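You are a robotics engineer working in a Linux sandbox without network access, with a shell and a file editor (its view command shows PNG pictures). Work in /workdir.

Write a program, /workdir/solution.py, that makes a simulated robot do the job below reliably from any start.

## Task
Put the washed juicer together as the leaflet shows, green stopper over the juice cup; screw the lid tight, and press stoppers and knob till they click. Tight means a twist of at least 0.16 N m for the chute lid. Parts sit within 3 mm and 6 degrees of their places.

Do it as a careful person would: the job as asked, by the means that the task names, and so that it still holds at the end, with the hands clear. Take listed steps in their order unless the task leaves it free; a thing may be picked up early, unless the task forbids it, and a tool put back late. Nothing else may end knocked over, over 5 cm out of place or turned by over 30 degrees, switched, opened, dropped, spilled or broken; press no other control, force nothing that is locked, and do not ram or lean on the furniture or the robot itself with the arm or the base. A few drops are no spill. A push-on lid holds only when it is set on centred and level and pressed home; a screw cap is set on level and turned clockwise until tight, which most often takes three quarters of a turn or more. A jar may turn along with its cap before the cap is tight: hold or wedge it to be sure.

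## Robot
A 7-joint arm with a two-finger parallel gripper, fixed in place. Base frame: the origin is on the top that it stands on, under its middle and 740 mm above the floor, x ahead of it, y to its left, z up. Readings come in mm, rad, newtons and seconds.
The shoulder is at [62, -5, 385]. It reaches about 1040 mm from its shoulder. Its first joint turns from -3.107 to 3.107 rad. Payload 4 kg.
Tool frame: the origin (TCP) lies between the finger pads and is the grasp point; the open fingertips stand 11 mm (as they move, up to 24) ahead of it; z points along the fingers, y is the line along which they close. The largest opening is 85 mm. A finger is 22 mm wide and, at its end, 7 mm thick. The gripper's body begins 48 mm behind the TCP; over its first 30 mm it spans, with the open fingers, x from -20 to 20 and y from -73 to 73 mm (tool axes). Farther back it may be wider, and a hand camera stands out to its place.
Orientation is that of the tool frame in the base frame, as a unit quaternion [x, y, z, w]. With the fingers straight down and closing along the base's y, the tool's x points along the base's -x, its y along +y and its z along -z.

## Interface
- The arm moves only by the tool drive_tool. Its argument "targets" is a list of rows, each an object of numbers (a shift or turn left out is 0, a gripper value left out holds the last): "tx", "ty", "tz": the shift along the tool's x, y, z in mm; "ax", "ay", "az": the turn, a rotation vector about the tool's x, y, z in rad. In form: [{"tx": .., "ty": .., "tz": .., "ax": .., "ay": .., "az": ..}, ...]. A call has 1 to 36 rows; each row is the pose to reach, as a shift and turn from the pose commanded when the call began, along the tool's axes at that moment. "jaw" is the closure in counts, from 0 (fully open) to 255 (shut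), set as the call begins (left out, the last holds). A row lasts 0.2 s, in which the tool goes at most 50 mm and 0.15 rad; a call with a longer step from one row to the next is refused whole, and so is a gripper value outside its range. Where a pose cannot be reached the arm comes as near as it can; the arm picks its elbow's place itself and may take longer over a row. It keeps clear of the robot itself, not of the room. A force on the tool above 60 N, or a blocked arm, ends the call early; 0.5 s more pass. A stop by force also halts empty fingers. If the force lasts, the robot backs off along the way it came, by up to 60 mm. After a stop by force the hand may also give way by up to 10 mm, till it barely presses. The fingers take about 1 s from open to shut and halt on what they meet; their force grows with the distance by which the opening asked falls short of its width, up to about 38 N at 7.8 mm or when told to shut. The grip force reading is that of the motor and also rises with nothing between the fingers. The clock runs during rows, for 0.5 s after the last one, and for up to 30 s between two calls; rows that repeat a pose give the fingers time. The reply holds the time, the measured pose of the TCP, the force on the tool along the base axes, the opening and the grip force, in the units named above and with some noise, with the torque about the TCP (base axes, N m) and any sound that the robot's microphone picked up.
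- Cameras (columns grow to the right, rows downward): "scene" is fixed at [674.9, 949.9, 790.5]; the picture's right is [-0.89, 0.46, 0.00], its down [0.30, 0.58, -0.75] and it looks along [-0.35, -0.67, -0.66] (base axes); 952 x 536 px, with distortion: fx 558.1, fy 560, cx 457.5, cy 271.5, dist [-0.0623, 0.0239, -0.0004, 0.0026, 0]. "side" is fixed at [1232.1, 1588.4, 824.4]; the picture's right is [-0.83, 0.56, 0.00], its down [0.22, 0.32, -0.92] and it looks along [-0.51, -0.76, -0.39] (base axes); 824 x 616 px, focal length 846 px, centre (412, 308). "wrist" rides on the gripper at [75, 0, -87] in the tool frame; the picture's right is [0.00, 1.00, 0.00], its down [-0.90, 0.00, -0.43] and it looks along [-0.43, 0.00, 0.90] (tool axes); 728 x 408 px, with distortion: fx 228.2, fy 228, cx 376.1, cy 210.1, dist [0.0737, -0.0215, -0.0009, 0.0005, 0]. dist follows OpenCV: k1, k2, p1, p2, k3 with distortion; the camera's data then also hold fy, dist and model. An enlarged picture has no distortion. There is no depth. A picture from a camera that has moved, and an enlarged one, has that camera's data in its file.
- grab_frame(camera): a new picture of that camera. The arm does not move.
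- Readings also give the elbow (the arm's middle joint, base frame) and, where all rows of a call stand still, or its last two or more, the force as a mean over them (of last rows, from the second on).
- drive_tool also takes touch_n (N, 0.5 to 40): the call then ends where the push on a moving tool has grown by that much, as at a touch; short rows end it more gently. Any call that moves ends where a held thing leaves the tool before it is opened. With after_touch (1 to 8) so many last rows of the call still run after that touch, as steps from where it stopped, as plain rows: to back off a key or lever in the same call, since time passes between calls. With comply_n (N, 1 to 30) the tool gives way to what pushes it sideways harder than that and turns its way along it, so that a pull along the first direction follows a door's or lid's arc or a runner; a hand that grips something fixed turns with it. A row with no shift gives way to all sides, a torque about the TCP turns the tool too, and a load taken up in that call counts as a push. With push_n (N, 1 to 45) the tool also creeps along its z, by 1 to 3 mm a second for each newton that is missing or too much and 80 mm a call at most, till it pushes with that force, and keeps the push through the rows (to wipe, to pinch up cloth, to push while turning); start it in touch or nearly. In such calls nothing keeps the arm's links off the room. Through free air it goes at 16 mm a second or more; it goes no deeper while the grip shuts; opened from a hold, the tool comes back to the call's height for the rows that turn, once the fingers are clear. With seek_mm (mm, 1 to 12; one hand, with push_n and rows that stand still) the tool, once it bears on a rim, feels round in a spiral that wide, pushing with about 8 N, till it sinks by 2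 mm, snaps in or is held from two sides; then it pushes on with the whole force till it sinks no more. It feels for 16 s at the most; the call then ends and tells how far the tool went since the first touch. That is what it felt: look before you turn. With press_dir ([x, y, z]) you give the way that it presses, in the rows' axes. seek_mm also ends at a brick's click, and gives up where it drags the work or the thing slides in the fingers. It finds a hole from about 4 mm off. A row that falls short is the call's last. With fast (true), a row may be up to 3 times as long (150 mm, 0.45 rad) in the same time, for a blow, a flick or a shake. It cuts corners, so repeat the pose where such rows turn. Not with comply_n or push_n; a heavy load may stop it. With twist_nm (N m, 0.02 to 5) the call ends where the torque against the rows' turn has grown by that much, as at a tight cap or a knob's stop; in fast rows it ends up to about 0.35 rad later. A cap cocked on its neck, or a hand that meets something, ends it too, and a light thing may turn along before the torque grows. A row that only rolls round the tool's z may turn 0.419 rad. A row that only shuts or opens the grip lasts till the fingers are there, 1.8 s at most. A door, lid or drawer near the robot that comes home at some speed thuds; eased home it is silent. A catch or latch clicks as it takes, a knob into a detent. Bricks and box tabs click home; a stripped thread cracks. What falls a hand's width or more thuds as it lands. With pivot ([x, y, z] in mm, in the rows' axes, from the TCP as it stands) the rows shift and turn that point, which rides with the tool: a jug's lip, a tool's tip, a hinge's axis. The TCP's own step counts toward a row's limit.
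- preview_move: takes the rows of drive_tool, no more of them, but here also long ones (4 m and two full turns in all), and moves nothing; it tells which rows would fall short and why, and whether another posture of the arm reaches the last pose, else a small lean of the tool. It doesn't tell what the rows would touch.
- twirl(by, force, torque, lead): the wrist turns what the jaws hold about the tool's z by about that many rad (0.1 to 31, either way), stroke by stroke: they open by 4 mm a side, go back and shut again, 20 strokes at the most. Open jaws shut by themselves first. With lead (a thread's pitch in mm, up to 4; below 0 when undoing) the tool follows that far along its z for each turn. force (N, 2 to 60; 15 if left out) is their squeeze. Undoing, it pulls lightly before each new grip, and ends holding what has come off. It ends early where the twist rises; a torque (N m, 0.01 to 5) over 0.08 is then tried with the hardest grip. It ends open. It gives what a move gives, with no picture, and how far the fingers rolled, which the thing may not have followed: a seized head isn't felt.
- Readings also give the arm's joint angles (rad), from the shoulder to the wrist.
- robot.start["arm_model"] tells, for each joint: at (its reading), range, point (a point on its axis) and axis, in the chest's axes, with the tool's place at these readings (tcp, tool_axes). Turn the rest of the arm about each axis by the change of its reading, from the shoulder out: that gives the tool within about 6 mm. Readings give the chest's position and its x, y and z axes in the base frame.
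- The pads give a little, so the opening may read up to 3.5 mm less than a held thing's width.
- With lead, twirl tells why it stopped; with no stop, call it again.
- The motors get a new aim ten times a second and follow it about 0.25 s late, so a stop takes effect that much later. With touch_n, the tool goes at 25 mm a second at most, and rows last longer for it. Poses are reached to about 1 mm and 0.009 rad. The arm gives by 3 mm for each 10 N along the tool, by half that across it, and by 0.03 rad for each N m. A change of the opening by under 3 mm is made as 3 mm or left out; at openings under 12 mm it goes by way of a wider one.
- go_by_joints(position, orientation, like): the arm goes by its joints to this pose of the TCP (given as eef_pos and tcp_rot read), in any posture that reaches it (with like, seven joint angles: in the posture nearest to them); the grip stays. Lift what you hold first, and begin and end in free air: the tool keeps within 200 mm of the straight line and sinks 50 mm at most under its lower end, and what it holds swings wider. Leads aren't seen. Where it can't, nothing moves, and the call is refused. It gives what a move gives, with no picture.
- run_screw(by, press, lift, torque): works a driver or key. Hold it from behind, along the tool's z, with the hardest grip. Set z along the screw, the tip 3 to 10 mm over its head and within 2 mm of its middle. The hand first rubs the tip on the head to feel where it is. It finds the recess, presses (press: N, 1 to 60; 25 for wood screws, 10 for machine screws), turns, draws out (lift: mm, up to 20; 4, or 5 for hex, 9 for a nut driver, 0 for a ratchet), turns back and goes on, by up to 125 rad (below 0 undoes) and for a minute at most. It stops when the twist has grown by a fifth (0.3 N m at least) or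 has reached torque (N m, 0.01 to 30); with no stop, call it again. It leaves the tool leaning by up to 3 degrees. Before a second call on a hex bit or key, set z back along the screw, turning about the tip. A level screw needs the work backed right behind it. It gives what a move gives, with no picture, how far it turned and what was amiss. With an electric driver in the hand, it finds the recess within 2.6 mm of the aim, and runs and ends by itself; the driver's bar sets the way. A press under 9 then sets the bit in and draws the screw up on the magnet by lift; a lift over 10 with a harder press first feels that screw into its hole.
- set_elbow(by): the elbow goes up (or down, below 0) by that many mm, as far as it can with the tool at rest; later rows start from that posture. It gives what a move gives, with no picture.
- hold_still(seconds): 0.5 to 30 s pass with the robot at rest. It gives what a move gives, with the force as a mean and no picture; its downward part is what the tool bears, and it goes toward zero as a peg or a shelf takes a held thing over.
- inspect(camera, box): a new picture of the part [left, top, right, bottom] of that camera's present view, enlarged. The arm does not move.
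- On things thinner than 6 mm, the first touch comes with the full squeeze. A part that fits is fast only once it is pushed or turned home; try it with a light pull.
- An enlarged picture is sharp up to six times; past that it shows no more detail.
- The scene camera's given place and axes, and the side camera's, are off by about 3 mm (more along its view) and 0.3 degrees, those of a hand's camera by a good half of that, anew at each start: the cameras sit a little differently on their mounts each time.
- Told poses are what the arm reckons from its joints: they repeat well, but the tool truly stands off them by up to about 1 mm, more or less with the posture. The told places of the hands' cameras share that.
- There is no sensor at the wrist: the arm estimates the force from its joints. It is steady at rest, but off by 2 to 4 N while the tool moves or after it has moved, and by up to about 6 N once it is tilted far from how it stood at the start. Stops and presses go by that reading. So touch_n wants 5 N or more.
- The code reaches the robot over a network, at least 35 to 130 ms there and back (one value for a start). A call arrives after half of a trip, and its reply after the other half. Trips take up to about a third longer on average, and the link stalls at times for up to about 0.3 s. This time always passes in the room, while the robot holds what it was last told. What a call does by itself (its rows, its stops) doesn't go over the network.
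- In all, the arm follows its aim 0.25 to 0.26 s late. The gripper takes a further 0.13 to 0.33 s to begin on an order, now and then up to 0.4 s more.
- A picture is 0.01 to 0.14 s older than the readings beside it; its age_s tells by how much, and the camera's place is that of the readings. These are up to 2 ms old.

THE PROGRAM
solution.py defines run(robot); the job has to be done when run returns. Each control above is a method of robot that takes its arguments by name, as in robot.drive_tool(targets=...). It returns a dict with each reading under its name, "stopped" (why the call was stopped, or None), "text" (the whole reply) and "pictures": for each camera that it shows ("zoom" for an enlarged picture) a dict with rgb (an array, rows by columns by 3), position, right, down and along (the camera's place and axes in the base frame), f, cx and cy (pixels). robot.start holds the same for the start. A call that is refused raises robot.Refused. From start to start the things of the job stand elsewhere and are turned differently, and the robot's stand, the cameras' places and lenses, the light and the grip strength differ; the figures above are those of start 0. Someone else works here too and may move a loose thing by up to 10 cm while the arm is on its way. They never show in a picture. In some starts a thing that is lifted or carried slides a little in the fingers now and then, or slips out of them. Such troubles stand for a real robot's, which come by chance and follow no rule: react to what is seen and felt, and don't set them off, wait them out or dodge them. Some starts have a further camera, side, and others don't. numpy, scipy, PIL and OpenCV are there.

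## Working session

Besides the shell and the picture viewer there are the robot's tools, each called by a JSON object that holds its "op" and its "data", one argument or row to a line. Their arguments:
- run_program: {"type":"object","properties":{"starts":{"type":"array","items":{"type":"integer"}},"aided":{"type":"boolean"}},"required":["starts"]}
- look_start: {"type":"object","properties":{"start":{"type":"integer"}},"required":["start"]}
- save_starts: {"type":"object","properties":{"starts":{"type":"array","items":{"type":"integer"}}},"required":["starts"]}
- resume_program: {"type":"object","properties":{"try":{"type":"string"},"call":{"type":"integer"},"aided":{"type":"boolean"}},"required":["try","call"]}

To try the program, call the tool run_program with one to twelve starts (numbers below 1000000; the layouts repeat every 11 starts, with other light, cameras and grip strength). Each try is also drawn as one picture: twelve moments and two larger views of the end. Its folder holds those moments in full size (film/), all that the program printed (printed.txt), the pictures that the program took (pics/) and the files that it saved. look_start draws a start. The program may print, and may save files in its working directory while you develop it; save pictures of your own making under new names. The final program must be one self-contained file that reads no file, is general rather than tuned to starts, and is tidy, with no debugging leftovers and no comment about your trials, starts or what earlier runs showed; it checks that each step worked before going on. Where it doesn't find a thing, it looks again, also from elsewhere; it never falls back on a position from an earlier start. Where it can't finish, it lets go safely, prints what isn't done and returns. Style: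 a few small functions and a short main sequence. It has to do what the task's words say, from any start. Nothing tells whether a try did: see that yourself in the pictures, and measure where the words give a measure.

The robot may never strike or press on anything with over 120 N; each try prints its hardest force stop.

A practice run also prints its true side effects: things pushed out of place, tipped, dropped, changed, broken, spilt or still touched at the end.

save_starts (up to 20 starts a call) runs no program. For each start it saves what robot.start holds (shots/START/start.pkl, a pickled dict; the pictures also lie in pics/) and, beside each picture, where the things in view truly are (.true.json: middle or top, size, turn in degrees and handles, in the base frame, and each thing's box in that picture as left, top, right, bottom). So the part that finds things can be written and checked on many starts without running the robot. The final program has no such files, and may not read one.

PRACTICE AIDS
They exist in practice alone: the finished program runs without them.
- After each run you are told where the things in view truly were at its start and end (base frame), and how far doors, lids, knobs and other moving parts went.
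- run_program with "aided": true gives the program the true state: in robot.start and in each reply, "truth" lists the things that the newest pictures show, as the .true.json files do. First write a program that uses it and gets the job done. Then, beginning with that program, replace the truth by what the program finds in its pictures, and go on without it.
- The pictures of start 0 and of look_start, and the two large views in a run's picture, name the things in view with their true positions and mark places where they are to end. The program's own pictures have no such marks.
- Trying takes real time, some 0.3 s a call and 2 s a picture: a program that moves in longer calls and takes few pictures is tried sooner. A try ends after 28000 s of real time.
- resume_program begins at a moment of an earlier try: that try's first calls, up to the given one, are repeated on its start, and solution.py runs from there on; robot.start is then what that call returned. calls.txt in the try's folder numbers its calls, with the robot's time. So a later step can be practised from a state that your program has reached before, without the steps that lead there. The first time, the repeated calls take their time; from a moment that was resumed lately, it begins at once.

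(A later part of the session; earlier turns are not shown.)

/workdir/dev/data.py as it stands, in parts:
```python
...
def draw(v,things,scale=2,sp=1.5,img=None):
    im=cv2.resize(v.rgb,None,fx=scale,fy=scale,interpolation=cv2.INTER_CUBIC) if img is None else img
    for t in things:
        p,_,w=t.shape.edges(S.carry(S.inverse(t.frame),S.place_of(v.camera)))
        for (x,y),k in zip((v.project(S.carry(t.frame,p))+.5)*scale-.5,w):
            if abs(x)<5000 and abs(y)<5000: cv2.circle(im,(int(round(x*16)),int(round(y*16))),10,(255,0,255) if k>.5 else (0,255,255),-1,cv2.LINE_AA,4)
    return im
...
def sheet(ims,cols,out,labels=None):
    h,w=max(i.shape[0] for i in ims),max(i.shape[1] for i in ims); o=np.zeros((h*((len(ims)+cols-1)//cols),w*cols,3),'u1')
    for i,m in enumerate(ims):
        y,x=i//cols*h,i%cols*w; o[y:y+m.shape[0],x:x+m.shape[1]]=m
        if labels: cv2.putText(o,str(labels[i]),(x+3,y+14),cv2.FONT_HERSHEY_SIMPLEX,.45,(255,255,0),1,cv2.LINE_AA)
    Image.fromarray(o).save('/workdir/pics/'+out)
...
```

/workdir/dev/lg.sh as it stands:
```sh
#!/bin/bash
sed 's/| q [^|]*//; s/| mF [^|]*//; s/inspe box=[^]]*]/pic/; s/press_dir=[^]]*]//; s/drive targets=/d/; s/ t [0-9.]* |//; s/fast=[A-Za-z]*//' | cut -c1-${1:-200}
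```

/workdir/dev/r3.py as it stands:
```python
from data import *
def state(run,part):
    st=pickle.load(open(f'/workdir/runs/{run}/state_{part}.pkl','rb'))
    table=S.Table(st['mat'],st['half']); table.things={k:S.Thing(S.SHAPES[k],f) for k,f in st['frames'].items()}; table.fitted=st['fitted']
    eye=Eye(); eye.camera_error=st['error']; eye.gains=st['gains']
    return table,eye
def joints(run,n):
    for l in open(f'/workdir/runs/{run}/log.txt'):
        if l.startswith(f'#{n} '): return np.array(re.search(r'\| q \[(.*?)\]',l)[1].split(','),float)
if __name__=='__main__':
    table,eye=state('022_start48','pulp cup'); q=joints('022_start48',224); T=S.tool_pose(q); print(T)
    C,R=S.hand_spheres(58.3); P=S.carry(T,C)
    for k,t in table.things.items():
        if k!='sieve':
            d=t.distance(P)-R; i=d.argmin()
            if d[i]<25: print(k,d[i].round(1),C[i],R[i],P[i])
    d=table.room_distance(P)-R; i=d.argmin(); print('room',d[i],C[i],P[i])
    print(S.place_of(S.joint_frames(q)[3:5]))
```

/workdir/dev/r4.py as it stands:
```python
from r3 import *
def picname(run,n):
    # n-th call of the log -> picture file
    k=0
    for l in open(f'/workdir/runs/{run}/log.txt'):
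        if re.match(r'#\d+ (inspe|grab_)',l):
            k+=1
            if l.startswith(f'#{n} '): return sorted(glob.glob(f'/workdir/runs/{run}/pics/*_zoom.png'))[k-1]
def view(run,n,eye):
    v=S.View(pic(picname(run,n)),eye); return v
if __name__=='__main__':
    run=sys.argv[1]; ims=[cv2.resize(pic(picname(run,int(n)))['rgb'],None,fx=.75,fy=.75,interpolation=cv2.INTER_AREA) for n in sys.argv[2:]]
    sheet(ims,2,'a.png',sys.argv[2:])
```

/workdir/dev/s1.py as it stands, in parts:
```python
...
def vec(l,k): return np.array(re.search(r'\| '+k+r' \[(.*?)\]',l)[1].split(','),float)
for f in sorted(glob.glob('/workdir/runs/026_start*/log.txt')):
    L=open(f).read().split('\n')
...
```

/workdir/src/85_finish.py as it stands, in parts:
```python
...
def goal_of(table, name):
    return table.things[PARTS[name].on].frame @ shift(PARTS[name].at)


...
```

{"op": "run_program", "data": {
  "starts": [66,71,74,75,63,60,67,76,80,81],
  "aided": true
}}

```text
start 66: the program ran to its end; ended at 1310 s after 659 calls; force stops 0; side effects: none; picture: runs/027_start66/film.png
truly, at the start (base frame, mm): clear juice cup middle [421.0, 72.0, 55.0], turned -2.0 degrees; black pulp cup middle [520.0, -215.0, 55.0], turned 103.0 degrees; green froth sieve middle [525.0, 506.0, 27.0], turned 40.0 degrees; juicer drum middle [198.0, -204.0, 40.0], turned -97.0 degrees; orange shaft seal middle [491.0, 4.0, 22.0], turned -166.0 degrees; grey wiper frame middle [412.0, -236.0, 45.0], turned 8.0 degrees; mesh strainer middle [452.0, -70.0, 52.0], turned 101.0 degrees; brown auger middle [523.0, 290.0, 48.0], turned -133.0 degrees; red hopper middle [218.0, 476.0, 32.0], turned -143.0 degrees; black pusher middle [391.0, 594.0, 19.0], turned -161.0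 degrees; mesh brush middle [442.0, 492.0, 61.0], turned 90.0 degrees; green juice stopper middle [378.0, -128.0, 21.0], turned 99.0 degrees; yellow pulp stopper middle [425.0, 136.0, 21.0], turned -162.0 degrees; chute lid middle [237.0, 327.0, 68.0], turned 90.0 degrees; speed knob middle [552.0, -45.0, 13.0], turned 96.0 degrees; juicer motor base middle [302.0, 97.0, 88.0], turned 90.0 degrees
truly, at the end (base frame, mm): clear juice cup middle [301.0, 196.0, 63.0], turned 125.0 degrees; black pulp cup middle [302.0, -3.0, 63.0], turned 120.0 degrees; green froth sieve middle [302.0, 195.0, 100.0], turned 39.0 degrees; juicer drum middle [303.0, 97.0, 155.0], turned 89.0 degrees; orange shaft seal middle [302.0, 97.0, 137.0], turned -114.0 degrees; grey wiper frame middle [303.0, 97.0, 164.0], turned 134.0 degrees; mesh strainer middle [303.0, 97.0, 171.0], turned -155.0 degrees; brown auger middle [302.0, 96.0, 183.0], turned -149.0 degrees; red hopper middle [303.0, 97.0, 275.0], turned 179.0 degrees; black pusher middle [302.0, 96.0, 271.0], turned -100.0 degrees; mesh brush middle [246.0, -25.0, 69.0], turned 79.0 degrees; green juice stopper middle [304.0, 178.0, 163.0], turned 51.0 degrees; yellow pulp stopper middle [302.0, 16.0, 163.0], turned -110.0 degrees; chute lid middle [303.0, 97.0, 226.0], turned -99.0 degrees; speed knob middle [247.0, 219.0, 32.0], turned -3.0 degrees; juicer motor base middle [302.0, 97.0, 88.0], turned 90.0 degrees
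pulp cup: the pulp cup had moved
green stopper: it slipped out of the fingers
hopper: it slid in the fingers
done

start 71: the program ran to its end; ended at 1023 s after 564 calls; force stops 0; side effects: none; picture: runs/027_start71/film.png
truly, at the start (base frame, mm): clear juice cup middle [556.0, 463.0, 55.0], turned 54.0 degrees; black pulp cup middle [396.0, -100.0, 55.0], turned -104.0 degrees; green froth sieve middle [434.0, 519.0, 27.0], turned -165.0 degrees; juicer drum middle [276.0, -167.0, 40.0], turned 99.0 degrees; orange shaft seal middle [462.0, 313.0, 22.0], turned 159.0 degrees; grey wiper frame middle [422.0, -241.0, 45.0], turned -87.0 degrees; mesh strainer middle [546.0, 146.0, 52.0], turned -170.0 degrees; brown auger middle [575.0, 338.0, 48.0], turned 43.0 degrees; red hopper middle [287.0, 522.0, 32.0], turned 90.0 degrees; black pusher middle [469.0, 645.0, 19.0], turned 24.0 degrees; mesh brush middle [492.0, 542.0, 61.0], turned 90.0 degrees; green juice stopper middle [549.0, -162.0, 21.0], turned 139.0 degrees; yellow pulp stopper middle [483.0, 218.0, 21.0], turned -142.0 degrees; chute lid middle [287.0, 377.0, 68.0], turned 90.0 degrees; speed knob middle [475.0, -147.0, 22.0], turned -135.0 degrees; juicer motor base middle [352.0, 147.0, 88.0], turned 90.0 degrees
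truly, at the end (base frame, mm): clear juice cup middle [352.0, 248.0, 63.0], turned 121.0 degrees; black pulp cup middle [352.0, 48.0, 63.0], turned 91.0 degrees; green froth sieve middle [352.0, 247.0, 100.0], turned -50.0 degrees; juicer drum middle [353.0, 149.0, 155.0], turned 89.0 degrees; orange shaft seal middle [462.0, 313.0, 22.0], turned 159.0 degrees; grey wiper frame middle [422.0, -241.0, 45.0], turned -87.0 degrees; mesh strainer middle [546.0, 146.0, 52.0], turned -170.0 degrees; brown auger middle [575.0, 338.0, 48.0], turned 43.0 degrees; red hopper middle [287.0, 522.0, 32.0], turned 90.0 degrees; black pusher middle [469.0, 645.0, 19.0], turned 24.0 degrees; mesh brush middle [298.0, 26.0, 69.0], turned -74.0 degrees; green juice stopper middle [349.0, 236.0, 102.0], turned 165.0 degrees; yellow pulp stopper middle [352.0, 68.0, 163.0], turned -103.0 degrees; chute lid middle [287.0, 377.0, 68.0], turned 90.0 degrees; speed knob middle [298.0, 271.0, 32.0], turned -29.0 degrees; juicer motor base middle [353.0, 148.0, 88.0], turned 90.0 degrees
green stopper: it has not clicked
green stopper: it has moved
green stopper: it has moved
green stopper: the fingers closed to 2.8 mm
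green stopper: the fingers closed to 1.6 mm
green stopper: the fingers closed to 1.6 mm
green stopper: it has not clicked
green stopper: the fingers closed to 10.4 mm
green stopper: it has not clicked
green stopper: it has moved
green stopper: it has moved
STOPPED the green stopper does not go into its place ['green stopper', 'seal', 'wiper', 'strainer', 'auger', 'lid', 'hopper', 'pusher']

start 74: the program ran to its end; ended at 1076 s after 558 calls; force stops 0; side effects: none; picture: runs/027_start74/film.png
truly, at the start (base frame, mm): clear juice cup middle [615.0, 216.0, 55.0], turned -8.0 degrees; black pulp cup middle [577.0, -326.0, 29.0], turned 3.0 degrees; green froth sieve middle [588.0, 426.0, 27.0], turned -88.0 degrees; juicer drum middle [381.0, -204.0, 40.0], turned -168.0 degrees; orange shaft seal middle [570.0, 353.0, 22.0], turned -153.0 degrees; grey wiper frame middle [513.0, -51.0, 45.0], turned -175.0 degrees; mesh strainer middle [640.0, -84.0, 52.0], turned 53.0 degrees; brown auger middle [674.0, 328.0, 48.0], turned -82.0 degrees; red hopper middle [387.0, 572.0, 32.0], turned 90.0 degrees; black pusher middle [511.0, 451.0, 59.0], turned -29.0 degrees; mesh brush middle [592.0, 592.0, 61.0], turned 90.0 degrees; green juice stopper middle [679.0, 83.0, 21.0], turned 91.0 degrees; yellow pulp stopper middle [550.0, 510.0, 21.0], turned -121.0 degrees; chute lid middle [387.0, 427.0, 68.0], turned 90.0 degrees; speed knob middle [696.0, 24.0, 10.0], turned -10.0 degrees; juicer motor base middle [452.0, 197.0, 88.0], turned 90.0 degrees
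truly, at the end (base frame, mm): clear juice cup middle [453.0, 297.0, 63.0], turned 84.0 degrees; black pulp cup middle [453.0, 97.0, 63.0], turned -179.0 degrees; green froth sieve middle [453.0, 299.0, 100.0], turned -149.0 degrees; juicer drum middle [452.0, 198.0, 155.0], turned 91.0 degrees; orange shaft seal middle [452.0, 197.0, 137.0], turned -137.0 degrees; grey wiper frame middle [452.0, 199.0, 164.0], turned -107.0 degrees; mesh strainer middle [452.0, 198.0, 171.0], turned -37.0 degrees; brown auger middle [452.0, 198.0, 183.0], turned -122.0 degrees; red hopper middle [452.0, 198.0, 275.0], turned 91.0 degrees; black pusher middle [452.0, 199.0, 271.0], turned -91.0 degrees; mesh brush middle [397.0, 75.0, 69.0], turned -180.0 degrees; green juice stopper middle [451.0, 279.0, 163.0], turned 115.0 degrees; yellow pulp stopper middle [453.0, 117.0, 163.0], turned -113.0 degrees; chute lid middle [452.0, 198.0, 226.0], turned -105.0 degrees; speed knob middle [397.0, 319.0, 32.0], turned 42.0 degrees; juicer motor base middle [452.0, 197.0, 88.0], turned 90.0 degrees
wiper: the fingers closed to 0.0 mm
done

start 75: the program ran to its end; ended at 1041 s after 548 calls; force stops 0; side effects: none; picture: runs/027_start75/film.png
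truly, at the start (base frame, mm): clear juice cup middle [569.0, 305.0, 55.0], turned 179.0 degrees; black pulp cup middle [408.0, -236.0, 55.0], turned -51.0 degrees; green froth sieve middle [400.0, 598.0, 27.0], turned 146.0 degrees; juicer drum middle [268.0, -138.0, 40.0], turned -90.0 degrees; orange shaft seal middle [561.0, 116.0, 22.0], turned 82.0 degrees; grey wiper frame middle [552.0, 18.0, 45.0], turned 134.0 degrees; mesh strainer middle [569.0, -275.0, 47.0], turned 26.0 degrees; brown auger middle [575.0, 635.0, 48.0], turned 159.0 degrees; red hopper middle [254.0, 580.0, 32.0], turned 58.0 degrees; black pusher middle [548.0, 476.0, 59.0], turned -35.0 degrees; mesh brush middle [492.0, 592.0, 61.0], turned 90.0 degrees; green juice stopper middle [534.0, -184.0, 21.0], turned -161.0 degrees; yellow pulp stopper middle [569.0, 365.0, 21.0], turned -110.0 degrees; chute lid middle [287.0, 427.0, 68.0], turned 90.0 degrees; speed knob middle [393.0, 491.0, 22.0], turned 134.0 degrees; juicer motor base middle [352.0, 197.0, 88.0], turned 90.0 degrees
truly, at the end (base frame, mm): clear juice cup middle [352.0, 296.0, 63.0], turned -111.0 degrees; black pulp cup middle [353.0, 97.0, 63.0], turned -21.0 degrees; green froth sieve middle [353.0, 295.0, 100.0], turned -110.0 degrees; juicer drum middle [353.0, 197.0, 155.0], turned 91.0 degrees; orange shaft seal middle [352.0, 197.0, 137.0], turned 137.0 degrees; grey wiper frame middle [354.0, 197.0, 164.0], turned 68.0 degrees; mesh strainer middle [353.0, 197.0, 171.0], turned -32.0 degrees; brown auger middle [353.0, 198.0, 183.0], turned -122.0 degrees; red hopper middle [354.0, 198.0, 275.0], turned 26.0 degrees; black pusher middle [354.0, 197.0, 271.0], turned -179.0 degrees; mesh brush middle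 [298.0, 75.0, 69.0], turned -178.0 degrees; green juice stopper middle [352.0, 278.0, 163.0], turned 131.0 degrees; yellow pulp stopper middle [355.0, 116.0, 163.0], turned -52.0 degrees; chute lid middle [353.0, 197.0, 226.0], turned -21.0 degrees; speed knob middle [297.0, 319.0, 32.0], turned 3.0 degrees; juicer motor base middle [352.0, 197.0, 88.0], turned 90.0 degrees
done

start 63: the program ran to its end; ended at 1350 s after 697 calls; force stops 0; side effects: none; picture: runs/027_start63/film.png
truly, at the start (base frame, mm): clear juice cup middle [615.0, 216.0, 55.0], turned -8.0 degrees; black pulp cup middle [577.0, -326.0, 29.0], turned 3.0 degrees; green froth sieve middle [588.0, 426.0, 27.0], turned -88.0 degrees; juicer drum middle [381.0, -204.0, 40.0], turned -168.0 degrees; orange shaft seal middle [570.0, 353.0, 22.0], turned -153.0 degrees; grey wiper frame middle [513.0, -51.0, 45.0], turned -175.0 degrees; mesh strainer middle [640.0, -84.0, 52.0], turned 53.0 degrees; brown auger middle [674.0, 328.0, 48.0], turned -82.0 degrees; red hopper middle [387.0, 572.0, 32.0], turned 90.0 degrees; black pusher middle [511.0, 451.0, 59.0], turned -29.0 degrees; mesh brush middle [592.0, 592.0, 61.0], turned 90.0 degrees; green juice stopper middle [679.0, 83.0, 21.0], turned 91.0 degrees; yellow pulp stopper middle [550.0, 510.0, 21.0], turned -121.0 degrees; chute lid middle [387.0, 427.0, 68.0], turned 90.0 degrees; speed knob middle [696.0, 24.0, 10.0], turned -10.0 degrees; juicer motor base middle [452.0, 197.0, 88.0], turned 90.0 degrees
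truly, at the end (base frame, mm): clear juice cup middle [452.0, 297.0, 63.0], turned -51.0 degrees; black pulp cup middle [452.0, 96.0, 63.0], turned 74.0 degrees; green froth sieve middle [453.0, 298.0, 100.0], turned -157.0 degrees; juicer drum middle [453.0, 198.0, 155.0], turned 91.0 degrees; orange shaft seal middle [453.0, 197.0, 137.0], turned -170.0 degrees; grey wiper frame middle [454.0, 198.0, 164.0], turned -19.0 degrees; mesh strainer middle [454.0, 198.0, 171.0], turned 19.0 degrees; brown auger middle [451.0, 197.0, 183.0], turned -26.0 degrees; red hopper middle [454.0, 198.0, 275.0], turned 126.0 degrees; black pusher middle [454.0, 198.0, 271.0], turned -82.0 degrees; mesh brush middle [397.0, 76.0, 69.0], turned 165.0 degrees; green juice stopper middle [451.0, 279.0, 163.0], turned 135.0 degrees; yellow pulp stopper middle [455.0, 117.0, 163.0], turned -117.0 degrees; chute lid middle [453.0, 198.0, 226.0], turned 61.0 degrees; speed knob middle [397.0, 319.0, 32.0], turned -17.0 degrees; juicer motor base middle [452.0, 197.0, 88.0], turned 90.0 degrees
juice cup: the juice cup had moved
pulp cup: it slipped out of the fingers
pulp cup: it slipped out of the fingers
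done

start 60: the program ran to its end; ended at 1205 s after 642 calls; force stops 0; side effects: none; picture: runs/027_start60/film.png
truly, at the start (base frame, mm): clear juice cup middle [556.0, 463.0, 55.0], turned 54.0 degrees; black pulp cup middle [396.0, -100.0, 55.0], turned -104.0 degrees; green froth sieve middle [434.0, 519.0, 27.0], turned -165.0 degrees; juicer drum middle [276.0, -167.0, 40.0], turned 99.0 degrees; orange shaft seal middle [462.0, 313.0, 22.0], turned 159.0 degrees; grey wiper frame middle [422.0, -241.0, 45.0], turned -87.0 degrees; mesh strainer middle [546.0, 146.0, 52.0], turned -170.0 degrees; brown auger middle [575.0, 338.0, 48.0], turned 43.0 degrees; red hopper middle [287.0, 522.0, 32.0], turned 90.0 degrees; black pusher middle [469.0, 645.0, 19.0], turned 24.0 degrees; mesh brush middle [492.0, 542.0, 61.0], turned 90.0 degrees; green juice stopper middle [549.0, -162.0, 21.0], turned 139.0 degrees; yellow pulp stopper middle [483.0, 218.0, 21.0], turned -142.0 degrees; chute lid middle [287.0, 377.0, 68.0], turned 90.0 degrees; speed knob middle [475.0, -147.0, 22.0], turned -135.0 degrees; juicer motor base middle [352.0, 147.0, 88.0], turned 90.0 degrees
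truly, at the end (base frame, mm): clear juice cup middle [352.0, 247.0, 63.0], turned 58.0 degrees; black pulp cup middle [353.0, 47.0, 63.0], turned -14.0 degrees; green froth sieve middle [352.0, 247.0, 100.0], turned 88.0 degrees; juicer drum middle [352.0, 146.0, 155.0], turned 91.0 degrees; orange shaft seal middle [352.0, 146.0, 137.0], turned 144.0 degrees; grey wiper frame middle [352.0, 146.0, 164.0], turned 148.0 degrees; mesh strainer middle [352.0, 146.0, 171.0], turned 29.0 degrees; brown auger middle [352.0, 146.0, 183.0], turned 119.0 degrees; red hopper middle [352.0, 147.0, 275.0], turned 53.0 degrees; black pusher middle [352.0, 146.0, 271.0], turned -24.0 degrees; mesh brush middle [297.0, 25.0, 69.0], turned -90.0 degrees; green juice stopper middle [351.0, 227.0, 163.0], turned 117.0 degrees; yellow pulp stopper middle [353.0, 65.0, 163.0], turned -100.0 degrees; chute lid middle [352.0, 146.0, 226.0], turned -12.0 degrees; speed knob middle [297.0, 269.0, 32.0], turned -59.0 degrees; juicer motor base middle [352.0, 147.0, 88.0], turned 90.0 degrees
pusher: it does not go in
pusher: it slipped out of the fingers
done

start 67: the program ran to its end; ended at 1273 s after 662 calls; force stops 0; side effects: none; picture: runs/027_start67/film.png
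truly, at the start (base frame, mm): clear juice cup middle [553.0, -313.0, 55.0], turned -45.0 degrees; black pulp cup middle [-226.0, -491.0, 29.0], turned -81.0 degrees; green froth sieve middle [758.0, -403.0, 23.0], turned -84.0 degrees; juicer drum middle [69.0, -238.0, 40.0], turned -83.0 degrees; orange shaft seal middle [339.0, -363.0, 22.0], turned 92.0 degrees; grey wiper frame middle [-96.0, -335.0, 45.0], turned 164.0 degrees; mesh strainer middle [4.0, -472.0, 52.0], turned -89.0 degrees; brown auger middle [448.0, -429.0, 48.0], turned 30.0 degrees; red hopper middle [710.0, -157.0, 32.0], turned -86.0 degrees; black pusher middle [538.0, -435.0, 59.0], turned -176.0 degrees; mesh brush middle [692.0, -392.0, 61.0], turned 0.0 degrees; green juice stopper middle [284.0, -452.0, 21.0], turned 152.0 degrees; yellow pulp stopper middle [165.0, -450.0, 21.0], turned 19.0 degrees; chute lid middle [536.0, -135.0, 68.0], turned -113.0 degrees; speed knob middle [89.0, -386.0, 22.0], turned -46.0 degrees; juicer motor base middle [297.0, -252.0, 88.0], turned 0.0 degrees
truly, at the end (base frame, mm): clear juice cup middle [397.0, -252.0, 63.0], turned -128.0 degrees; black pulp cup middle [197.0, -251.0, 63.0], turned 141.0 degrees; green froth sieve middle [397.0, -251.0, 100.0], turned 12.0 degrees; juicer drum middle [296.0, -252.0, 155.0], turned 0.0 degrees; orange shaft seal middle [296.0, -252.0, 137.0], turned 85.0 degrees; grey wiper frame middle [296.0, -252.0, 164.0], turned 57.0 degrees; mesh strainer middle [296.0, -252.0, 171.0], turned -75.0 degrees; brown auger middle [297.0, -252.0, 183.0], turned -72.0 degrees; red hopper middle [297.0, -253.0, 275.0], turned -85.0 degrees; black pusher middle [297.0, -253.0, 271.0], turned -175.0 degrees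; mesh brush middle [175.0, -197.0, 69.0], turned -135.0 degrees; green juice stopper middle [377.0, -252.0, 163.0], turned 41.0 degrees; yellow pulp stopper middle [215.0, -252.0, 163.0], turned -153.0 degrees; chute lid middle [296.0, -252.0, 226.0], turned 79.0 degrees; speed knob middle [419.0, -197.0, 32.0], turned 29.0 degrees; juicer motor base middle [297.0, -252.0, 88.0], turned 0.0 degrees
brush: it slipped out of the fingers
pulp cup: it slid in the fingers
done

start 76: the program ran to its end; ended at 1196 s after 612 calls; force stops 0; side effects: none; picture: runs/027_start76/film.png
truly, at the start (base frame, mm): clear juice cup middle [583.0, -154.0, 55.0], turned -44.0 degrees; black pulp cup middle [443.0, -292.0, 55.0], turned 124.0 degrees; green froth sieve middle [696.0, 177.0, 27.0], turned 96.0 degrees; juicer drum middle [98.0, -244.0, 40.0], turned 45.0 degrees; orange shaft seal middle [396.0, -382.0, 11.0], turned -135.0 degrees; grey wiper frame middle [125.0, -408.0, 45.0], turned -123.0 degrees; mesh strainer middle [256.0, -471.0, 52.0], turned 40.0 degrees; brown auger middle [601.0, -7.0, 48.0], turned -156.0 degrees; red hopper middle [566.0, 279.0, 32.0], turned 179.0 degrees; black pusher middle [862.0, 119.0, 19.0], turned -48.0 degrees; mesh brush middle [731.0, 106.0, 61.0], turned 45.0 degrees; green juice stopper middle [300.0, -343.0, 21.0], turned 57.0 degrees; yellow pulp stopper middle [697.0, -4.0, 21.0], turned 167.0 degrees; chute lid middle [503.0, 84.0, 68.0], turned 134.0 degrees; speed knob middle [491.0, -245.0, 22.0], turned -88.0 degrees; juicer motor base middle [353.0, -74.0, 88.0], turned 45.0 degrees
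truly, at the end (base frame, mm): clear juice cup middle [423.0, -4.0, 63.0], turned 121.0 degrees; black pulp cup middle [281.0, -145.0, 63.0], turned 72.0 degrees; green froth sieve middle [423.0, -4.0, 100.0], turned 81.0 degrees; juicer drum middle [353.0, -74.0, 155.0], turned 46.0 degrees; orange shaft seal middle [353.0, -75.0, 137.0], turned 36.0 degrees; grey wiper frame middle [353.0, -74.0, 164.0], turned -172.0 degrees; mesh strainer middle [353.0, -74.0, 171.0], turned 62.0 degrees; brown auger middle [353.0, -74.0, 183.0], turned -156.0 degrees; red hopper middle [354.0, -74.0, 275.0], turned 148.0 degrees; black pusher middle [354.0, -74.0, 271.0], turned -48.0 degrees; mesh brush middle [228.0, -122.0, 69.0], turned 61.0 degrees; green juice stopper middle [410.0, -17.0, 163.0], turned 49.0 degrees; yellow pulp stopper middle [297.0, -132.0, 163.0], turned -111.0 degrees; chute lid middle [353.0, -74.0, 226.0], turned -18.0 degrees; speed knob middle [400.0, 51.0, 32.0], turned -9.0 degrees; juicer motor base middle [353.0, -74.0, 88.0], turned 45.0 degrees
knob: it slid in the fingers
done

start 80: the program ran to its end; ended at 1114 s after 595 calls; force stops 0; side effects: none; picture: runs/027_start80/film.png
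truly, at the start (base frame, mm): clear juice cup middle [481.0, 438.0, 55.0], turned 176.0 degrees; black pulp cup middle [528.0, -193.0, 55.0], turned -46.0 degrees; green froth sieve middle [512.0, 715.0, 21.0], turned -102.0 degrees; juicer drum middle [292.0, -53.0, 40.0], turned 90.0 degrees; orange shaft seal middle [480.0, 250.0, 22.0], turned -15.0 degrees; grey wiper frame middle [427.0, -53.0, 45.0], turned 90.0 degrees; mesh strainer middle [542.0, -32.0, 52.0], turned -2.0 degrees; brown auger middle [504.0, 565.0, 48.0], turned -76.0 degrees; red hopper middle [287.0, 622.0, 32.0], turned 90.0 degrees; black pusher middle [396.0, 633.0, 59.0], turned 4.0 degrees; mesh brush middle [492.0, 642.0, 61.0], turned 90.0 degrees; green juice stopper middle [590.0, 54.0, 13.0], turned 4.0 degrees; yellow pulp stopper middle [482.0, 371.0, 21.0], turned -165.0 degrees; chute lid middle [257.0, 497.0, 68.0], turned 7.0 degrees; speed knob middle [448.0, 43.0, 22.0], turned 173.0 degrees; juicer motor base middle [352.0, 247.0, 88.0], turned 90.0 degrees
truly, at the end (base frame, mm): clear juice cup middle [351.0, 347.0, 63.0], turned -92.0 degrees; black pulp cup middle [352.0, 148.0, 63.0], turned 149.0 degrees; green froth sieve middle [351.0, 348.0, 100.0], turned -52.0 degrees; juicer drum middle [352.0, 248.0, 155.0], turned 92.0 degrees; orange shaft seal middle [352.0, 247.0, 137.0], turned -68.0 degrees; grey wiper frame middle [352.0, 248.0, 164.0], turned 134.0 degrees; mesh strainer middle [352.0, 248.0, 171.0], turned -54.0 degrees; brown auger middle [352.0, 248.0, 183.0], turned -61.0 degrees; red hopper middle [352.0, 249.0, 275.0], turned -97.0 degrees; black pusher middle [351.0, 249.0, 271.0], turned -8.0 degrees; mesh brush middle [297.0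, 125.0, 69.0], turned 163.0 degrees; green juice stopper middle [350.0, 329.0, 163.0], turned 116.0 degrees; yellow pulp stopper middle [354.0, 167.0, 163.0], turned -44.0 degrees; chute lid middle [352.0, 248.0, 226.0], turned -144.0 degrees; speed knob middle [297.0, 369.0, 32.0], turned -162.0 degrees; juicer motor base middle [352.0, 247.0, 88.0], turned 90.0 degrees
done

start 81: the program ran to its end; ended at 1121 s after 574 calls; force stops 0; side effects: none; picture: runs/027_start81/film.png
truly, at the start (base frame, mm): clear juice cup middle [575.0, 73.0, 55.0], turned 66.0 degrees; black pulp cup middle [219.0, -510.0, 55.0], turned -56.0 degrees; green froth sieve middle [727.0, 224.0, 25.0], turned 56.0 degrees; juicer drum middle [57.0, -272.0, 40.0], turned -133.0 degrees; orange shaft seal middle [656.0, -118.0, 11.0], turned 45.0 degrees; grey wiper frame middle [100.0, -417.0, 45.0], turned -130.0 degrees; mesh strainer middle [225.0, -358.0, 52.0], turned 62.0 degrees; brown auger middle [598.0, -47.0, 48.0], turned 148.0 degrees; red hopper middle [602.0, 240.0, 32.0], turned 132.0 degrees; black pusher middle [655.0, 8.0, 59.0], turned -154.0 degrees; mesh brush middle [731.0, 106.0, 61.0], turned 45.0 degrees; green juice stopper middle [312.0, -377.0, 21.0], turned 175.0 degrees; yellow pulp stopper middle [354.0, -253.0, 21.0], turned -110.0 degrees; chute lid middle [477.0, 158.0, 68.0], turned 133.0 degrees; speed knob middle [503.0, -225.0, 22.0], turned 11.0 degrees; juicer motor base middle [353.0, -74.0, 88.0], turned 45.0 degrees
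truly, at the end (base frame, mm): clear juice cup middle [424.0, -3.0, 63.0], turned 5.0 degrees; black pulp cup middle [281.0, -145.0, 63.0], turned -75.0 degrees; green froth sieve middle [424.0, -2.0, 100.0], turned -134.0 degrees; juicer drum middle [352.0, -74.0, 155.0], turned 45.0 degrees; orange shaft seal middle [352.0, -74.0, 137.0], turned 152.0 degrees; grey wiper frame middle [352.0, -74.0, 164.0], turned 18.0 degrees; mesh strainer middle [352.0, -74.0, 171.0], turned 102.0 degrees; brown auger middle [353.0, -74.0, 183.0], turned 65.0 degrees; red hopper middle [353.0, -74.0, 275.0], turned -96.0 degrees; black pusher middle [353.0, -74.0, 271.0], turned -168.0 degrees; mesh brush middle [228.0, -121.0, 69.0], turned -112.0 degrees; green juice stopper middle [409.0, -17.0, 163.0], turned 46.0 degrees; yellow pulp stopper middle [295.0, -132.0, 163.0], turned -149.0 degrees; chute lid middle [352.0, -74.0, 226.0], turned 97.0 degrees; speed knob middle [400.0, 51.0, 32.0], turned 101.0 degrees; juicer motor base middle [353.0, -74.0, 88.0], turned 45.0 degrees
drum: the drum had moved
seal: the fingers met something
done
```

```bash
cd /workdir; sed -n '/===== green/,/TROUBLE/p' runs/027_start71/log.txt | dev/lg.sh 190 | grep -v "touch_n=10" | tail -n +14 | head -90
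```

```text
#266 pic  TRUE [549.0, -162.0, 21.0] tilt 90 yaw 139.0
before green stopper 0.48 0.61 [-1.  2.  0.] [ 550.   -162.6    21.55] [-0.65 -0.76 -0.05]
#270 d4 touch_n=9 p [537.8, -174.9, 40.7] | F [-0.4, -1.8, 0.9] | T [0.11, -0.14, 0.05] | w 32.5 | gf 0.1 | 
#274 d1 jaw=224 p [537.9, -175.1, 41.2] | F [-0.1, -0.9, 1.1] | T [0.17, -0.08, 0.19] | w 17.2 | gf 24.3 | 
#275 pic  TRUE [550.0, -163.0, 21.0] tilt 90 yaw 134.0 true-believed in tool [-0.08 -0.46  0.01] tilt 89.8
held green stopper correction [-1.06  0.08  0.1 ]
#276 d3  p [537.7, -175.4, 91.9] | F [-0.5, -1.3, 0.0] | T [-0.1, -0.3, -0.05] | w 17.2 | gf 25.0 | 
#277 d28  p [343.5, 245.5, 216.0] | F [1.9, -0.4, -2.5] | T [-0.36, -0.05, -0.14] | w 17.2 | gf 24.2 | 
#278 pic  TRUE [349.0, 226.0, 199.0] tilt 1 yaw 114.0 true-believed in tool [ 1.    0.13 -0.09] tilt 0.5
aim drum [ 0.49 -0.07  0.  ]
#279 pic  TRUE [349.0, 226.0, 199.0] tilt 1 yaw 114.0 true-believed in tool [ 1.    0.13 -0.09] tilt 0.5
kept load_08
slid? -0.1 3.1
#282 d5 touch_n=7 p [344.3, 246.6, 192.1] | F [0.7, -0.9, 0.6] | T [-0.22, 0.0, -0.05] | w 17.6 | gf 26.4 | stopped in row 5 TOUCH | 
down off [-0.55  1.48 10.23]
#283 d4 touch_n=7 p [344.6, 245.4, 191.3] | F [1.7, -1.4, 0.0] | T [-0.26, -0.22, -0.49] | w 17.6 | gf 26.5 | stopped in row 3 TOUCH | 
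down off [-0.25  0.28  9.43]
#284 d2 touch_n=7 p [345.1, 247.0, 184.6] | F [1.5, 1.1, 3.9] | T [-0.35, -0.06, -0.31] | w 17.6 | gf 26.4 | 
down off [0.25 1.88 2.73]
#285 d1 jaw=169 p [345.1, 247.1, 184.9] | F [1.4, -0.1, -3.1] | T [-0.36, -0.11, -0.15] | w 28.8 | gf 0.0 | heard thud | 
#286 d4 p [328.2, 301.7, 195.1] | F [0.7, -2.3, -2.3] | T [-0.25, -0.19, -0.09] | w 28.8 | gf 0.1 | 
#287 d2  p [328.5, 301.3, 195.2] | F [0.8, -2.3, -2.3] | T [-0.29, -0.19, -0.1] | w 28.8 | gf 0.0 | 
#288 go_by p [290.0, 303.0, 261.6] | F [-0.6, 0.6, -2.3] | T [-0.16, -0.3, -0.04] | w 28.8 | gf 0.1 | 
#289 d2  p [289.9, 303.1, 261.3] | F [-0.9, 0.5, -2.4] | T [-0.17, -0.33, 0.0] | w 28.8 | gf 0.0 | 
#290 pic  TRUE [348.0, 235.0, 102.0] tilt 17 yaw 166.0
#291 d7  p [376.0, 231.3, 299.7] | F [0.8, -0.5, -0.2] | T [-0.05, -0.1, 0.05] | w 28.8 | gf 0.1 | 
#292 pic  TRUE [348.0, 235.0, 102.0] tilt 17 yaw 166.0
study green stopper [0.47] [352.8  226.98 163.7 ] [ 0. -0.  1.]
measured green stopper [0.3  0.27 0.26 0.35] [ 0.35 -0.43  0.42] [-0.08 -0.12  0.  ] tilt 0.1
#293 d6  jaw=0 p [328.4, 197.0, 221.1] | F [1.4, -1.6, 1.4] | T [0.42, 0.09, -0.11] | w 85.2 | gf 0.2 | 
#294 d1 jaw=0 p [328.7, 197.0, 221.2] | F [1.5, -1.7, 1.3] | T [0.45, 0.1, -0.11] | w 85.2 | gf 0.0 | 
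#295 pic  TRUE [348.0, 235.0, 102.0] tilt 17 yaw 166.0
aim green stopper [-0.03 -0.41 -0.03]
#297 d3 p [328.9, 195.3, 192.2] | F [-0.3, 0.2, 0.5] | T [-0.09, -0.17, 0.24] | w 85.2 | gf 0.0 | 
#298 d3 p [329.5, 195.7, 189.9] | F [-1.3, 1.0, 2.1] | T [-0.16, -0.24, 0.21] | w 85.2 | gf 0.0 | 
#299 d3 p [328.7, 195.1, 189.4] | F [1.2, -3.0, 7.1] | T [0.1, 0.11, 0.21] | w 85.6 | gf 1.0 | 
#300 d3 p [328.7, 195.1, 189.0] | F [0.5, -4.7, 10.7] | T [0.04, 0.19, 0.16] | w 85.6 | gf 1.3 | 
#301 d3 p [328.4, 195.0, 187.8] | F [-1.4, -4.7, 17.4] | T [-0.39, 0.32, 0.18] | w 86.0 | gf 1.8 | 
#302 d3 p [328.5, 195.7, 187.2] | F [-1.4, -5.5, 18.8] | T [-0.53, 0.32, 0.27] | w 85.6 | gf 1.4 | 
#303 d3 p [328.8, 195.6, 186.7] | F [-3.2, -6.5, 22.5] | T [-0.74, 0.39, 0.11] | w 85.6 | gf 1.4 | 
#304 d3 p [327.9, 194.3, 184.9] | F [-2.4, -6.8, 28.8] | T [-1.11, 0.95, 0.05] | w 86.3 | gf 2.3 | 
#305 d3 p [329.8, 196.6, 184.9] | F [-4.7, -8.1, 33.3] | T [-0.92, 0.52, 0.1] | w 85.6 | gf 1.0 | 
#306 d3 p [327.9, 193.7, 183.2] | F [-4.4, -9.4, 36.1] | T [-1.09, 0.85, 0.08] | w 86.3 | gf 3.0 | 
#307 d3 p [330.0, 196.9, 183.2] | F [-5.0, -9.6, 42.2] | T [-1.19, 0.67, 0.19] | w 85.6 | gf 1.4 | 
#308 d3 p [327.6, 193.6, 181.5] | F [-4.9, -10.1, 43.9] | T [-1.54, 0.82, 0.14] | w 86.8 | gf 3.5 | 
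pressed green stopper 0 [ -4.9 -10.1  43.9] [ -1.18  -1.91 -10.15]
#309 d5 p [328.6, 193.7, 193.8] | F [0.6, -0.9, -0.4] | T [0.16, -0.09, -0.11] | w 85.2 | gf 0.1 | 
#310 d2 p [328.2, 194.2, 240.1] | F [-1.5, -0.7, -0.5] | T [0.07, -0.21, 0.1] | w 85.2 | gf 0.0 | 
#311 d2  jaw=0 p [328.9, 195.0, 220.8] | F [-0.3, -1.7, -0.8] | T [0.06, -0.2, 0.16] | w 85.2 | gf 0.2 | 
#312 d1 jaw=0 p [328.8, 195.0, 220.6] | F [-0.2, -1.8, -0.8] | T [0.08, -0.18, 0.16] | w 85.2 | gf 0.1 | 
#313 pic  TRUE [348.0, 235.0, 102.0] tilt 17 yaw 166.0
aim green stopper [-0.03 -0.33 -0.03]
#315 d3 p [328.1, 195.0, 192.4] | F [0.1, 0.2, 1.3] | T [-0.12, -0.15, -0.06] | w 85.2 | gf 0.1 | 
#316 d3 p [329.0, 194.3, 190.2] | F [-0.8, -0.7, -0.6] | T [-0.07, -0.23, -0.04] | w 85.2 | gf 0.0 | 
#317 d3 p [328.6, 194.9, 189.6] | F [0.5, -1.8, 2.9] | T [-0.26, -0.04, 0.06] | w 85.2 | gf 0.3 | 
#318 d3 p [328.1, 194.3, 188.6] | F [0.4, -2.2, 9.5] | T [-0.6, 0.15, 0.04] | w 85.6 | gf 1.5 | 
#319 d3 p [328.2, 194.5, 188.2] | F [-1.6, -3.8, 15.3] | T [-0.7, 0.19, 0.07] | w 85.6 | gf 1.4 | 
#320 d3 p [327.7, 193.9, 187.3] | F [-1.9, -3.9, 18.9] | T [-0.83, 0.44, 0.01] | w 86.0 | gf 1.9 | 
#321 d3 p [329.2, 195.5, 187.0] | F [-1.8, -3.8, 23.6] | T [-0.92, 0.61, 0.02] | w 85.6 | gf 0.3 | 
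#322 d3 p [327.0, 192.6, 185.0] | F [-2.4, -7.5, 26.6] | T [-0.99, 0.84, 0.19] | w 86.3 | gf 3.0 | 
#323 d3 p [329.3, 195.9, 185.3] | F [-2.9, -7.7, 31.0] | T [-1.08, 0.83, 0.19] | w 85.6 | gf 1.4 | 
#324 d3 p [327.7, 193.6, 183.7] | F [-4.1, -8.1, 35.4] | T [-1.19, 0.96, 0.16] | w 86.3 | gf 2.0 | 
#325 d3 p [328.7, 195.3, 183.3] | F [-2.3, -7.9, 39.8] | T [-1.43, 1.09, 0.08] | w 86.0 | gf 1.0 | 
#326 d3 p [327.2, 193.1, 182.0] | F [-5.6, -10.6, 41.5] | T [-1.45, 1.1, -0.04] | w 86.3 | gf 3.0 | 
pressed green stopper 0 [ -5.6 -10.6  41.5] [-1.13 -1.57 -9.68]
#327 d5 p [327.9, 194.4, 195.1] | F [0.1, 0.0, -1.2] | T [-0.04, -0.01, -0.07] | w 85.2 | gf 0.1 | 
#328 d2 p [327.9, 194.0, 239.9] | F [1.5, -0.8, -2.1] | T [-0.01, 0.16, 0.0] | w 85.2 | gf 0.0 | 
#329 d2  jaw=0 p [329.1, 197.0, 222.0] | F [0.9, -1.3, -0.1] | T [0.14, -0.11, -0.02] | w 85.2 | gf 0.0 | 
#330 d1 jaw=0 p [329.0, 197.0, 222.0] | F [1.0, -1.3, -0.2] | T [0.14, -0.09, -0.02] | w 85.2 | gf 0.1 | 
#331 pic  TRUE [348.0, 235.0, 102.0] tilt 17 yaw 166.0
aim green stopper [ 0.28 -0.09 -0.01]
#335 d3 p [329.6, 196.5, 192.1] | F [1.6, 0.7, 1.3] | T [-0.16, -0.02, -0.02] | w 85.2 | gf 0.1 | 
#336 d3 p [330.1, 197.0, 189.9] | F [-0.4, -0.8, 3.4] | T [0.03, -0.14, 0.08] | w 85.2 | gf 0.3 | 
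#337 d3 p [329.5, 196.1, 188.9] | F [-0.9, -0.5, 6.7] | T [-0.22, -0.02, 0.14] | w 85.6 | gf 0.8 | 
#338 d3 p [329.7, 196.4, 188.5] | F [0.2, -3.7, 12.4] | T [-0.29, 0.36, 0.17] | w 85.6 | gf 0.9 | 
#339 d3 p [329.2, 196.0, 187.7] | F [-2.0, -4.2, 18.5] | T [-0.54, 0.22, 0.18] | w 86.0 | gf 1.7 | 
#340 d3 p [330.0, 197.6, 187.1] | F [-0.9, -6.7, 21.7] | T [-0.66, 0.41, 0.21] | w 85.6 | gf 0.4 | 
#341 d3 p [328.5, 195.1, 185.7] | F [-2.5, -6.7, 25.2] | T [-0.81, 0.54, 0.2] | w 86.3 | gf 1.8 | 
#342 d3 p [330.4, 197.6, 185.4] | F [-3.2, -7.4, 28.2] | T [-0.98, 0.51, 0.08] | w 85.6 | gf 0.6 | 
#343 d3 p [328.8, 195.7, 184.0] | F [-3.1, -8.2, 31.6] | T [-1.15, 0.85, 0.07] | w 86.3 | gf 2.2 | 
#344 d3 p [330.4, 198.0, 184.0] | F [-3.0, -6.9, 36.5] | T [-1.51, 0.91, 0.16] | w 85.6 | gf 1.1 | 
#345 d3 p [327.9, 194.4, 182.0] | F [-3.8, -10.6, 39.1] | T [-1.45, 0.96, 0.08] | w 86.8 | gf 3.6 | 
pressed green stopper 0 [ -3.8 -10.6  39.1] [-1.66 -2.34 -9.61]
#346 d5 p [328.2, 196.1, 194.5] | F [-0.1, -1.3, -0.5] | T [0.21, -0.29, 0.05] | w 85.2 | gf 0.0 | 
#347 d2 p [327.7, 196.2, 239.5] | F [-0.6, 0.0, -1.2] | T [-0.04, -0.27, -0.07] | w 85.2 | gf 0.1 | 
TROUBLE green stopper: it has not clicked
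```

```bash
cd /workdir/dev && sed -i 's/026_start/027_start/' s1.py; export OMP_NUM_THREADS=1 OPENBLAS_NUM_THREADS=1; python3 s1.py
```

```text
027_start60/ yello 1 F 50 Fs 22.1 | prev F 44 Fs 20.4 | w 86.0 sink 1.2 tilt -3.8>-4.3 zero 0.3
027_start60/ green 1 F 38 Fs 16.5 | prev F 34 Fs 16.0 | w 86.0 sink 0.9 tilt -3.6>-3.9 zero -3.4
027_start63/ yello 1 F 39 Fs 19.0 | prev F 35 Fs 16.6 | w 86.0 sink 1.3 tilt -3.4>-3.9 zero 1.4
027_start63/ green 1 F 48 Fs 22.0 | prev F 45 Fs 19.6 | w 86.0 sink 1.4 tilt -3.2>-4.4 zero 0.4
027_start66/ yello 1 F 46 Fs 22.1 | prev F 41 Fs 19.3 | w 86.0 sink 1.1 tilt -3.8>-4.4 zero 0.6
027_start66/ green 1 F 41 Fs 17.7 | prev F 36 Fs 16.3 | w 86.0 sink 1.3 tilt -3.7>-4.7 zero 1.6
027_start67/ yello 1 F 45 Fs 22.0 | prev F 39 Fs 17.7 | w 86.1 sink 1.7 tilt -3.4>-4.1 zero 4.7
027_start67/ green 0 F 52 Fs 22.7 | prev F 50 Fs 21.9 | w 86.7 sink 1.8 tilt -3.7>-4.7 zero 1.9
027_start67/ green 1 F 41 Fs 16.0 | prev F 36 Fs 17.1 | w 86.1 sink 1.3 tilt -3.5>-3.3 zero 4.8
027_start71/ yello 1 F 38 Fs 19.6 | prev F 33 Fs 13.5 | w 86.3 sink 2.1 tilt -3.5>-5.2 zero 0.6
027_start71/ green 0 F 44 Fs 5.4 | prev F 42 Fs 8.4 | w 86.8 sink 7.9 tilt -3.5>-12.1 zero 0.5
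027_start71/ green 0 F 42 Fs 3.2 | prev F 40 Fs 1.9 | w 86.3 sink 6.6 tilt -3.8>-11.6 zero 0.5
027_start71/ green 0 F 39 Fs 2.6 | prev F 36 Fs 0.5 | w 86.8 sink 6.9 tilt -3.8>-11.5 zero -0.9
027_start71/ green 0 F 39 Fs 2.0 | prev F 35 Fs 2.6 | w 86.3 sink 6.6 tilt -3.4>-11.3 zero -0.9
027_start71/ green 0 F 41 Fs 1.0 | prev F 36 Fs 0.2 | w 85.6 sink 7.5 tilt -3.3>-12.3 zero -1.0
027_start71/ green 0 F 37 Fs -0.1 | prev F 35 Fs -0.5 | w 85.6 sink 6.9 tilt -3.5>-12.1 zero -3.7
027_start71/ green 0 F 39 Fs 5.1 | prev F 34 Fs 4.5 | w 86.8 sink 6.6 tilt -3.5>-10.7 zero 2.0
027_start71/ green 0 F 45 Fs 4.5 | prev F 39 Fs 5.0 | w 85.6 sink 7.4 tilt -3.4>-12.6 zero 3.5
027_start71/ green 0 F 46 Fs 2.9 | prev F 40 Fs 1.6 | w 85.6 sink 7.3 tilt -3.5>-12.7 zero 3.2
027_start74/ yello 1 F 40 Fs 18.1 | prev F 36 Fs 16.4 | w 86.4 sink 1.3 tilt -3.6>-3.9 zero 1.7
027_start74/ green 1 F 39 Fs 17.0 | prev F 36 Fs 16.4 | w 86.0 sink 1.3 tilt -3.4>-4.5 zero -1.6
027_start75/ yello 1 F 52 Fs 24.7 | prev F 47 Fs 20.4 | w 86.8 sink 1.8 tilt -3.4>-5.1 zero 1.2
027_start75/ green 1 F 37 Fs 17.8 | prev F 33 Fs 13.6 | w 86.4 sink 1.6 tilt -3.7>-4.6 zero -1.6
027_start76/ yello 1 F 40 Fs 19.4 | prev F 35 Fs 15.8 | w 86.1 sink 1.2 tilt -3.8>-4.9 zero -2.1
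027_start76/ green 1 F 45 Fs 19.4 | prev F 41 Fs 18.6 | w 86.4 sink 1.5 tilt -3.6>-4.5 zero -0.2
027_start80/ yello 1 F 30 Fs 11.2 | prev F 25 Fs 9.5 | w 85.5 sink 0.7 tilt -3.6>-4.2 zero -3.1
027_start80/ green 0 F 53 Fs 25.4 | prev F 51 Fs 24.9 | w 86.8 sink 2.0 tilt -3.4>-4.7 zero 1.9
027_start80/ green 1 F 43 Fs 19.8 | prev F 40 Fs 18.8 | w 86.1 sink 1.5 tilt -3.2>-5.3 zero 1.6
027_start81/ yello 1 F 37 Fs 17.4 | prev F 33 Fs 16.3 | w 86.1 sink 1.0 tilt -3.6>-3.8 zero -1.7
027_start81/ green 1 F 46 Fs 21.9 | prev F 40 Fs 17.1 | w 86.1 sink 1.5 tilt -3.6>-4.7 zero 0.9
```

```bash
cd /workdir/dev && export OMP_NUM_THREADS=1 OPENBLAS_NUM_THREADS=1; python3 - <<'E'
from r4 import *
run='027_start71'
for st in ('drum','yellow stopper'):
    table,eye=state(run,st); d=table.things['drum']; print(d.frame[:3,3],np.degrees(np.arctan2(d.frame[1,0],d.frame[0,0])),S.goal_of(table,'green stopper')[:3,3])
ims=[]
for n in (278,279,290,292):
    v=view(run,n,eye); ims.append(draw(v,[d],1))
sheet(ims,2,'a.png',[278,279,290,292])
E
sed -n '/===== yellow/,/===== green/p' ../runs/027_start71/log.txt | ./lg.sh 190 | grep "^down\|^aim\|TRUE\|^measured\|^study" | tail -12; grep -h "^down" ../runs/027_start*/log.txt | wc -l; for f in ../runs/02[67]_start*/log.txt; do sed -n '/===== yellow/,/===== seal/p' $f | grep "^=====\|^down\|^aim drum" | tr -d '\n' | sed 's/down off//g; s/=====//g; s/stopper//g; s/aim drum/a/g; s/  */ /g' | cut -c1-250; echo; done
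```

```text
[351.19 144.97 127.7 ] 90.9120297471758 [349.9  225.96 150.2 ]
[351.19 144.97 127.7 ] 90.9120297471758 [349.9  225.96 150.2 ]
#224 pic  TRUE [483.0, 218.0, 21.0] tilt 90 yaw -142.0
#230 pic  TRUE [482.0, 218.0, 21.0] tilt 90 yaw -142.0 true-believed in tool [-1.15 -0.27  0.22] tilt 91.3
#233 pic  TRUE [352.0, 65.0, 200.0] tilt 1 yaw -101.0 true-believed in tool [0.14 0.05 1.03] tilt 0.1
aim drum [-0.14  0.07  0.05]
#234 pic  TRUE [352.0, 65.0, 201.0] tilt 1 yaw -101.0 true-believed in tool [-0.86  0.05  1.03] tilt 0.1
down off [0.46 0.33 1.25]
#240 pic  TRUE [353.0, 65.0, 164.0] tilt 0 yaw -102.0
#242 pic  TRUE [353.0, 65.0, 164.0] tilt 0 yaw -102.0
study yellow stopper [0.59] [353.71  63.47 164.9 ] [0.01 0.01 1.  ]
measured yellow stopper [0.51 0.5  0.49 0.52] [-0.52 -1.13  1.28] [0.37 0.17 0.  ] tilt 0.4
#245 pic  TRUE [353.0, 65.0, 164.0] tilt 0 yaw -102.0
aim yellow stopper [-0.67  0.25 -0.  ]
191
 yellow a [-0.23 0.51 -0.34] [-0.02 0.21 1. ] green a [0. 0. 0.] [-0.55 0.34 1.82] seal


 yellow a [ 0.01 0.34 -0.38] [-0.26 -0.02 1.27] green a [-0.06 -0.03 0. ] [ 0.27 -0.13 1.25] seal

 yellow a [ 0. 0.58 -0.77] [0.03 0.08 1.06] green a [-0.24 0.05 0. ] [0.03 0.21 1.65] seal


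 yellow a [-0.29 0.73 -0.31] [-0.19 0.02 1.43] green a [-0.04 -0.13 0.01] [0.56 0.34 6.26] [-0.74 0.54 2.16] seal


 yellow a [-1.4 0.79 -0.91] [0.02 0.19 1.58]

 yellow a [-0.78 1.06 -0.31] [-0.85 -0.16 7.51] [-0.45 -0.46 6.81] [-0.25 0.14 1.71] green a [-0.09 0.01 0. ] [-0.5 0.28 1.58] seal

 yellow a [ 1.01 -0.38 -0.14] [ 0.15 -0.28 2.06] green a [-0.42 0.06 -0.24] [-0.34 0.2 1.12] seal

 yellow a [ 1.85 0.07 -0.22] [-0.25 -0.12 1.8 ] green [-0.06 0.63 1.97]a [-0.99 -0.57 0.22] [0.06 0.15 1.3 ] seal

 yellow a [ 0.3 0.76 -0.6 ] [ 0.22 -0.67 1.67] green a [-0.06 -0.05 0. ] [-0.02 0.06 1.3 ] seal

 yellow a [-0.14 0.07 0.05] [0.46 0.33 1.25] green a [ 0.49 -0.07 0. ] [-0.55 1.48 10.23] [-0.25 0.28 9.43] [0.25 1.88 2.73]

 yellow a [-0.43 1.34 -0.66] [0.4 0.11 5.33] [-0.5 0.11 1.33] green a [-0.63 1.73 -0.57] [0.58 0.16 0.91] seal

 yellow a [-1.57 0.67 -0.66] [-0.17 0.7 1.65] green [ 0.77 -0.48 1.7 ]a [ 0.21 -0.44 0.03] [0.29 0.93 8.12] [-0.11 0.83 1.22] seal

 yellow a [-0.12 -0.25 -0.11] [-0.41 -0.04 0.61] green a [0. 0. 0.] [0.99 0.59 1.6 ] seal

 yellow a [-0.76 0.19 -0.68] [ 0.33 -0.29 6.33] [-0.17 -0.19 5.83] [-0.07 0.01 2.73] green [ 0.5 -0.34 1.72]a [-0.65 1.47 -0.49] [-0.18 -0.42 1.57] seal

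 yellow a [ 0.12 0.79 -0.44] [0.08 0.89 7.01] [0.38 0.09 1.81] green a [0. 0. 0.] [0.15 0.86 1.33] seal
```

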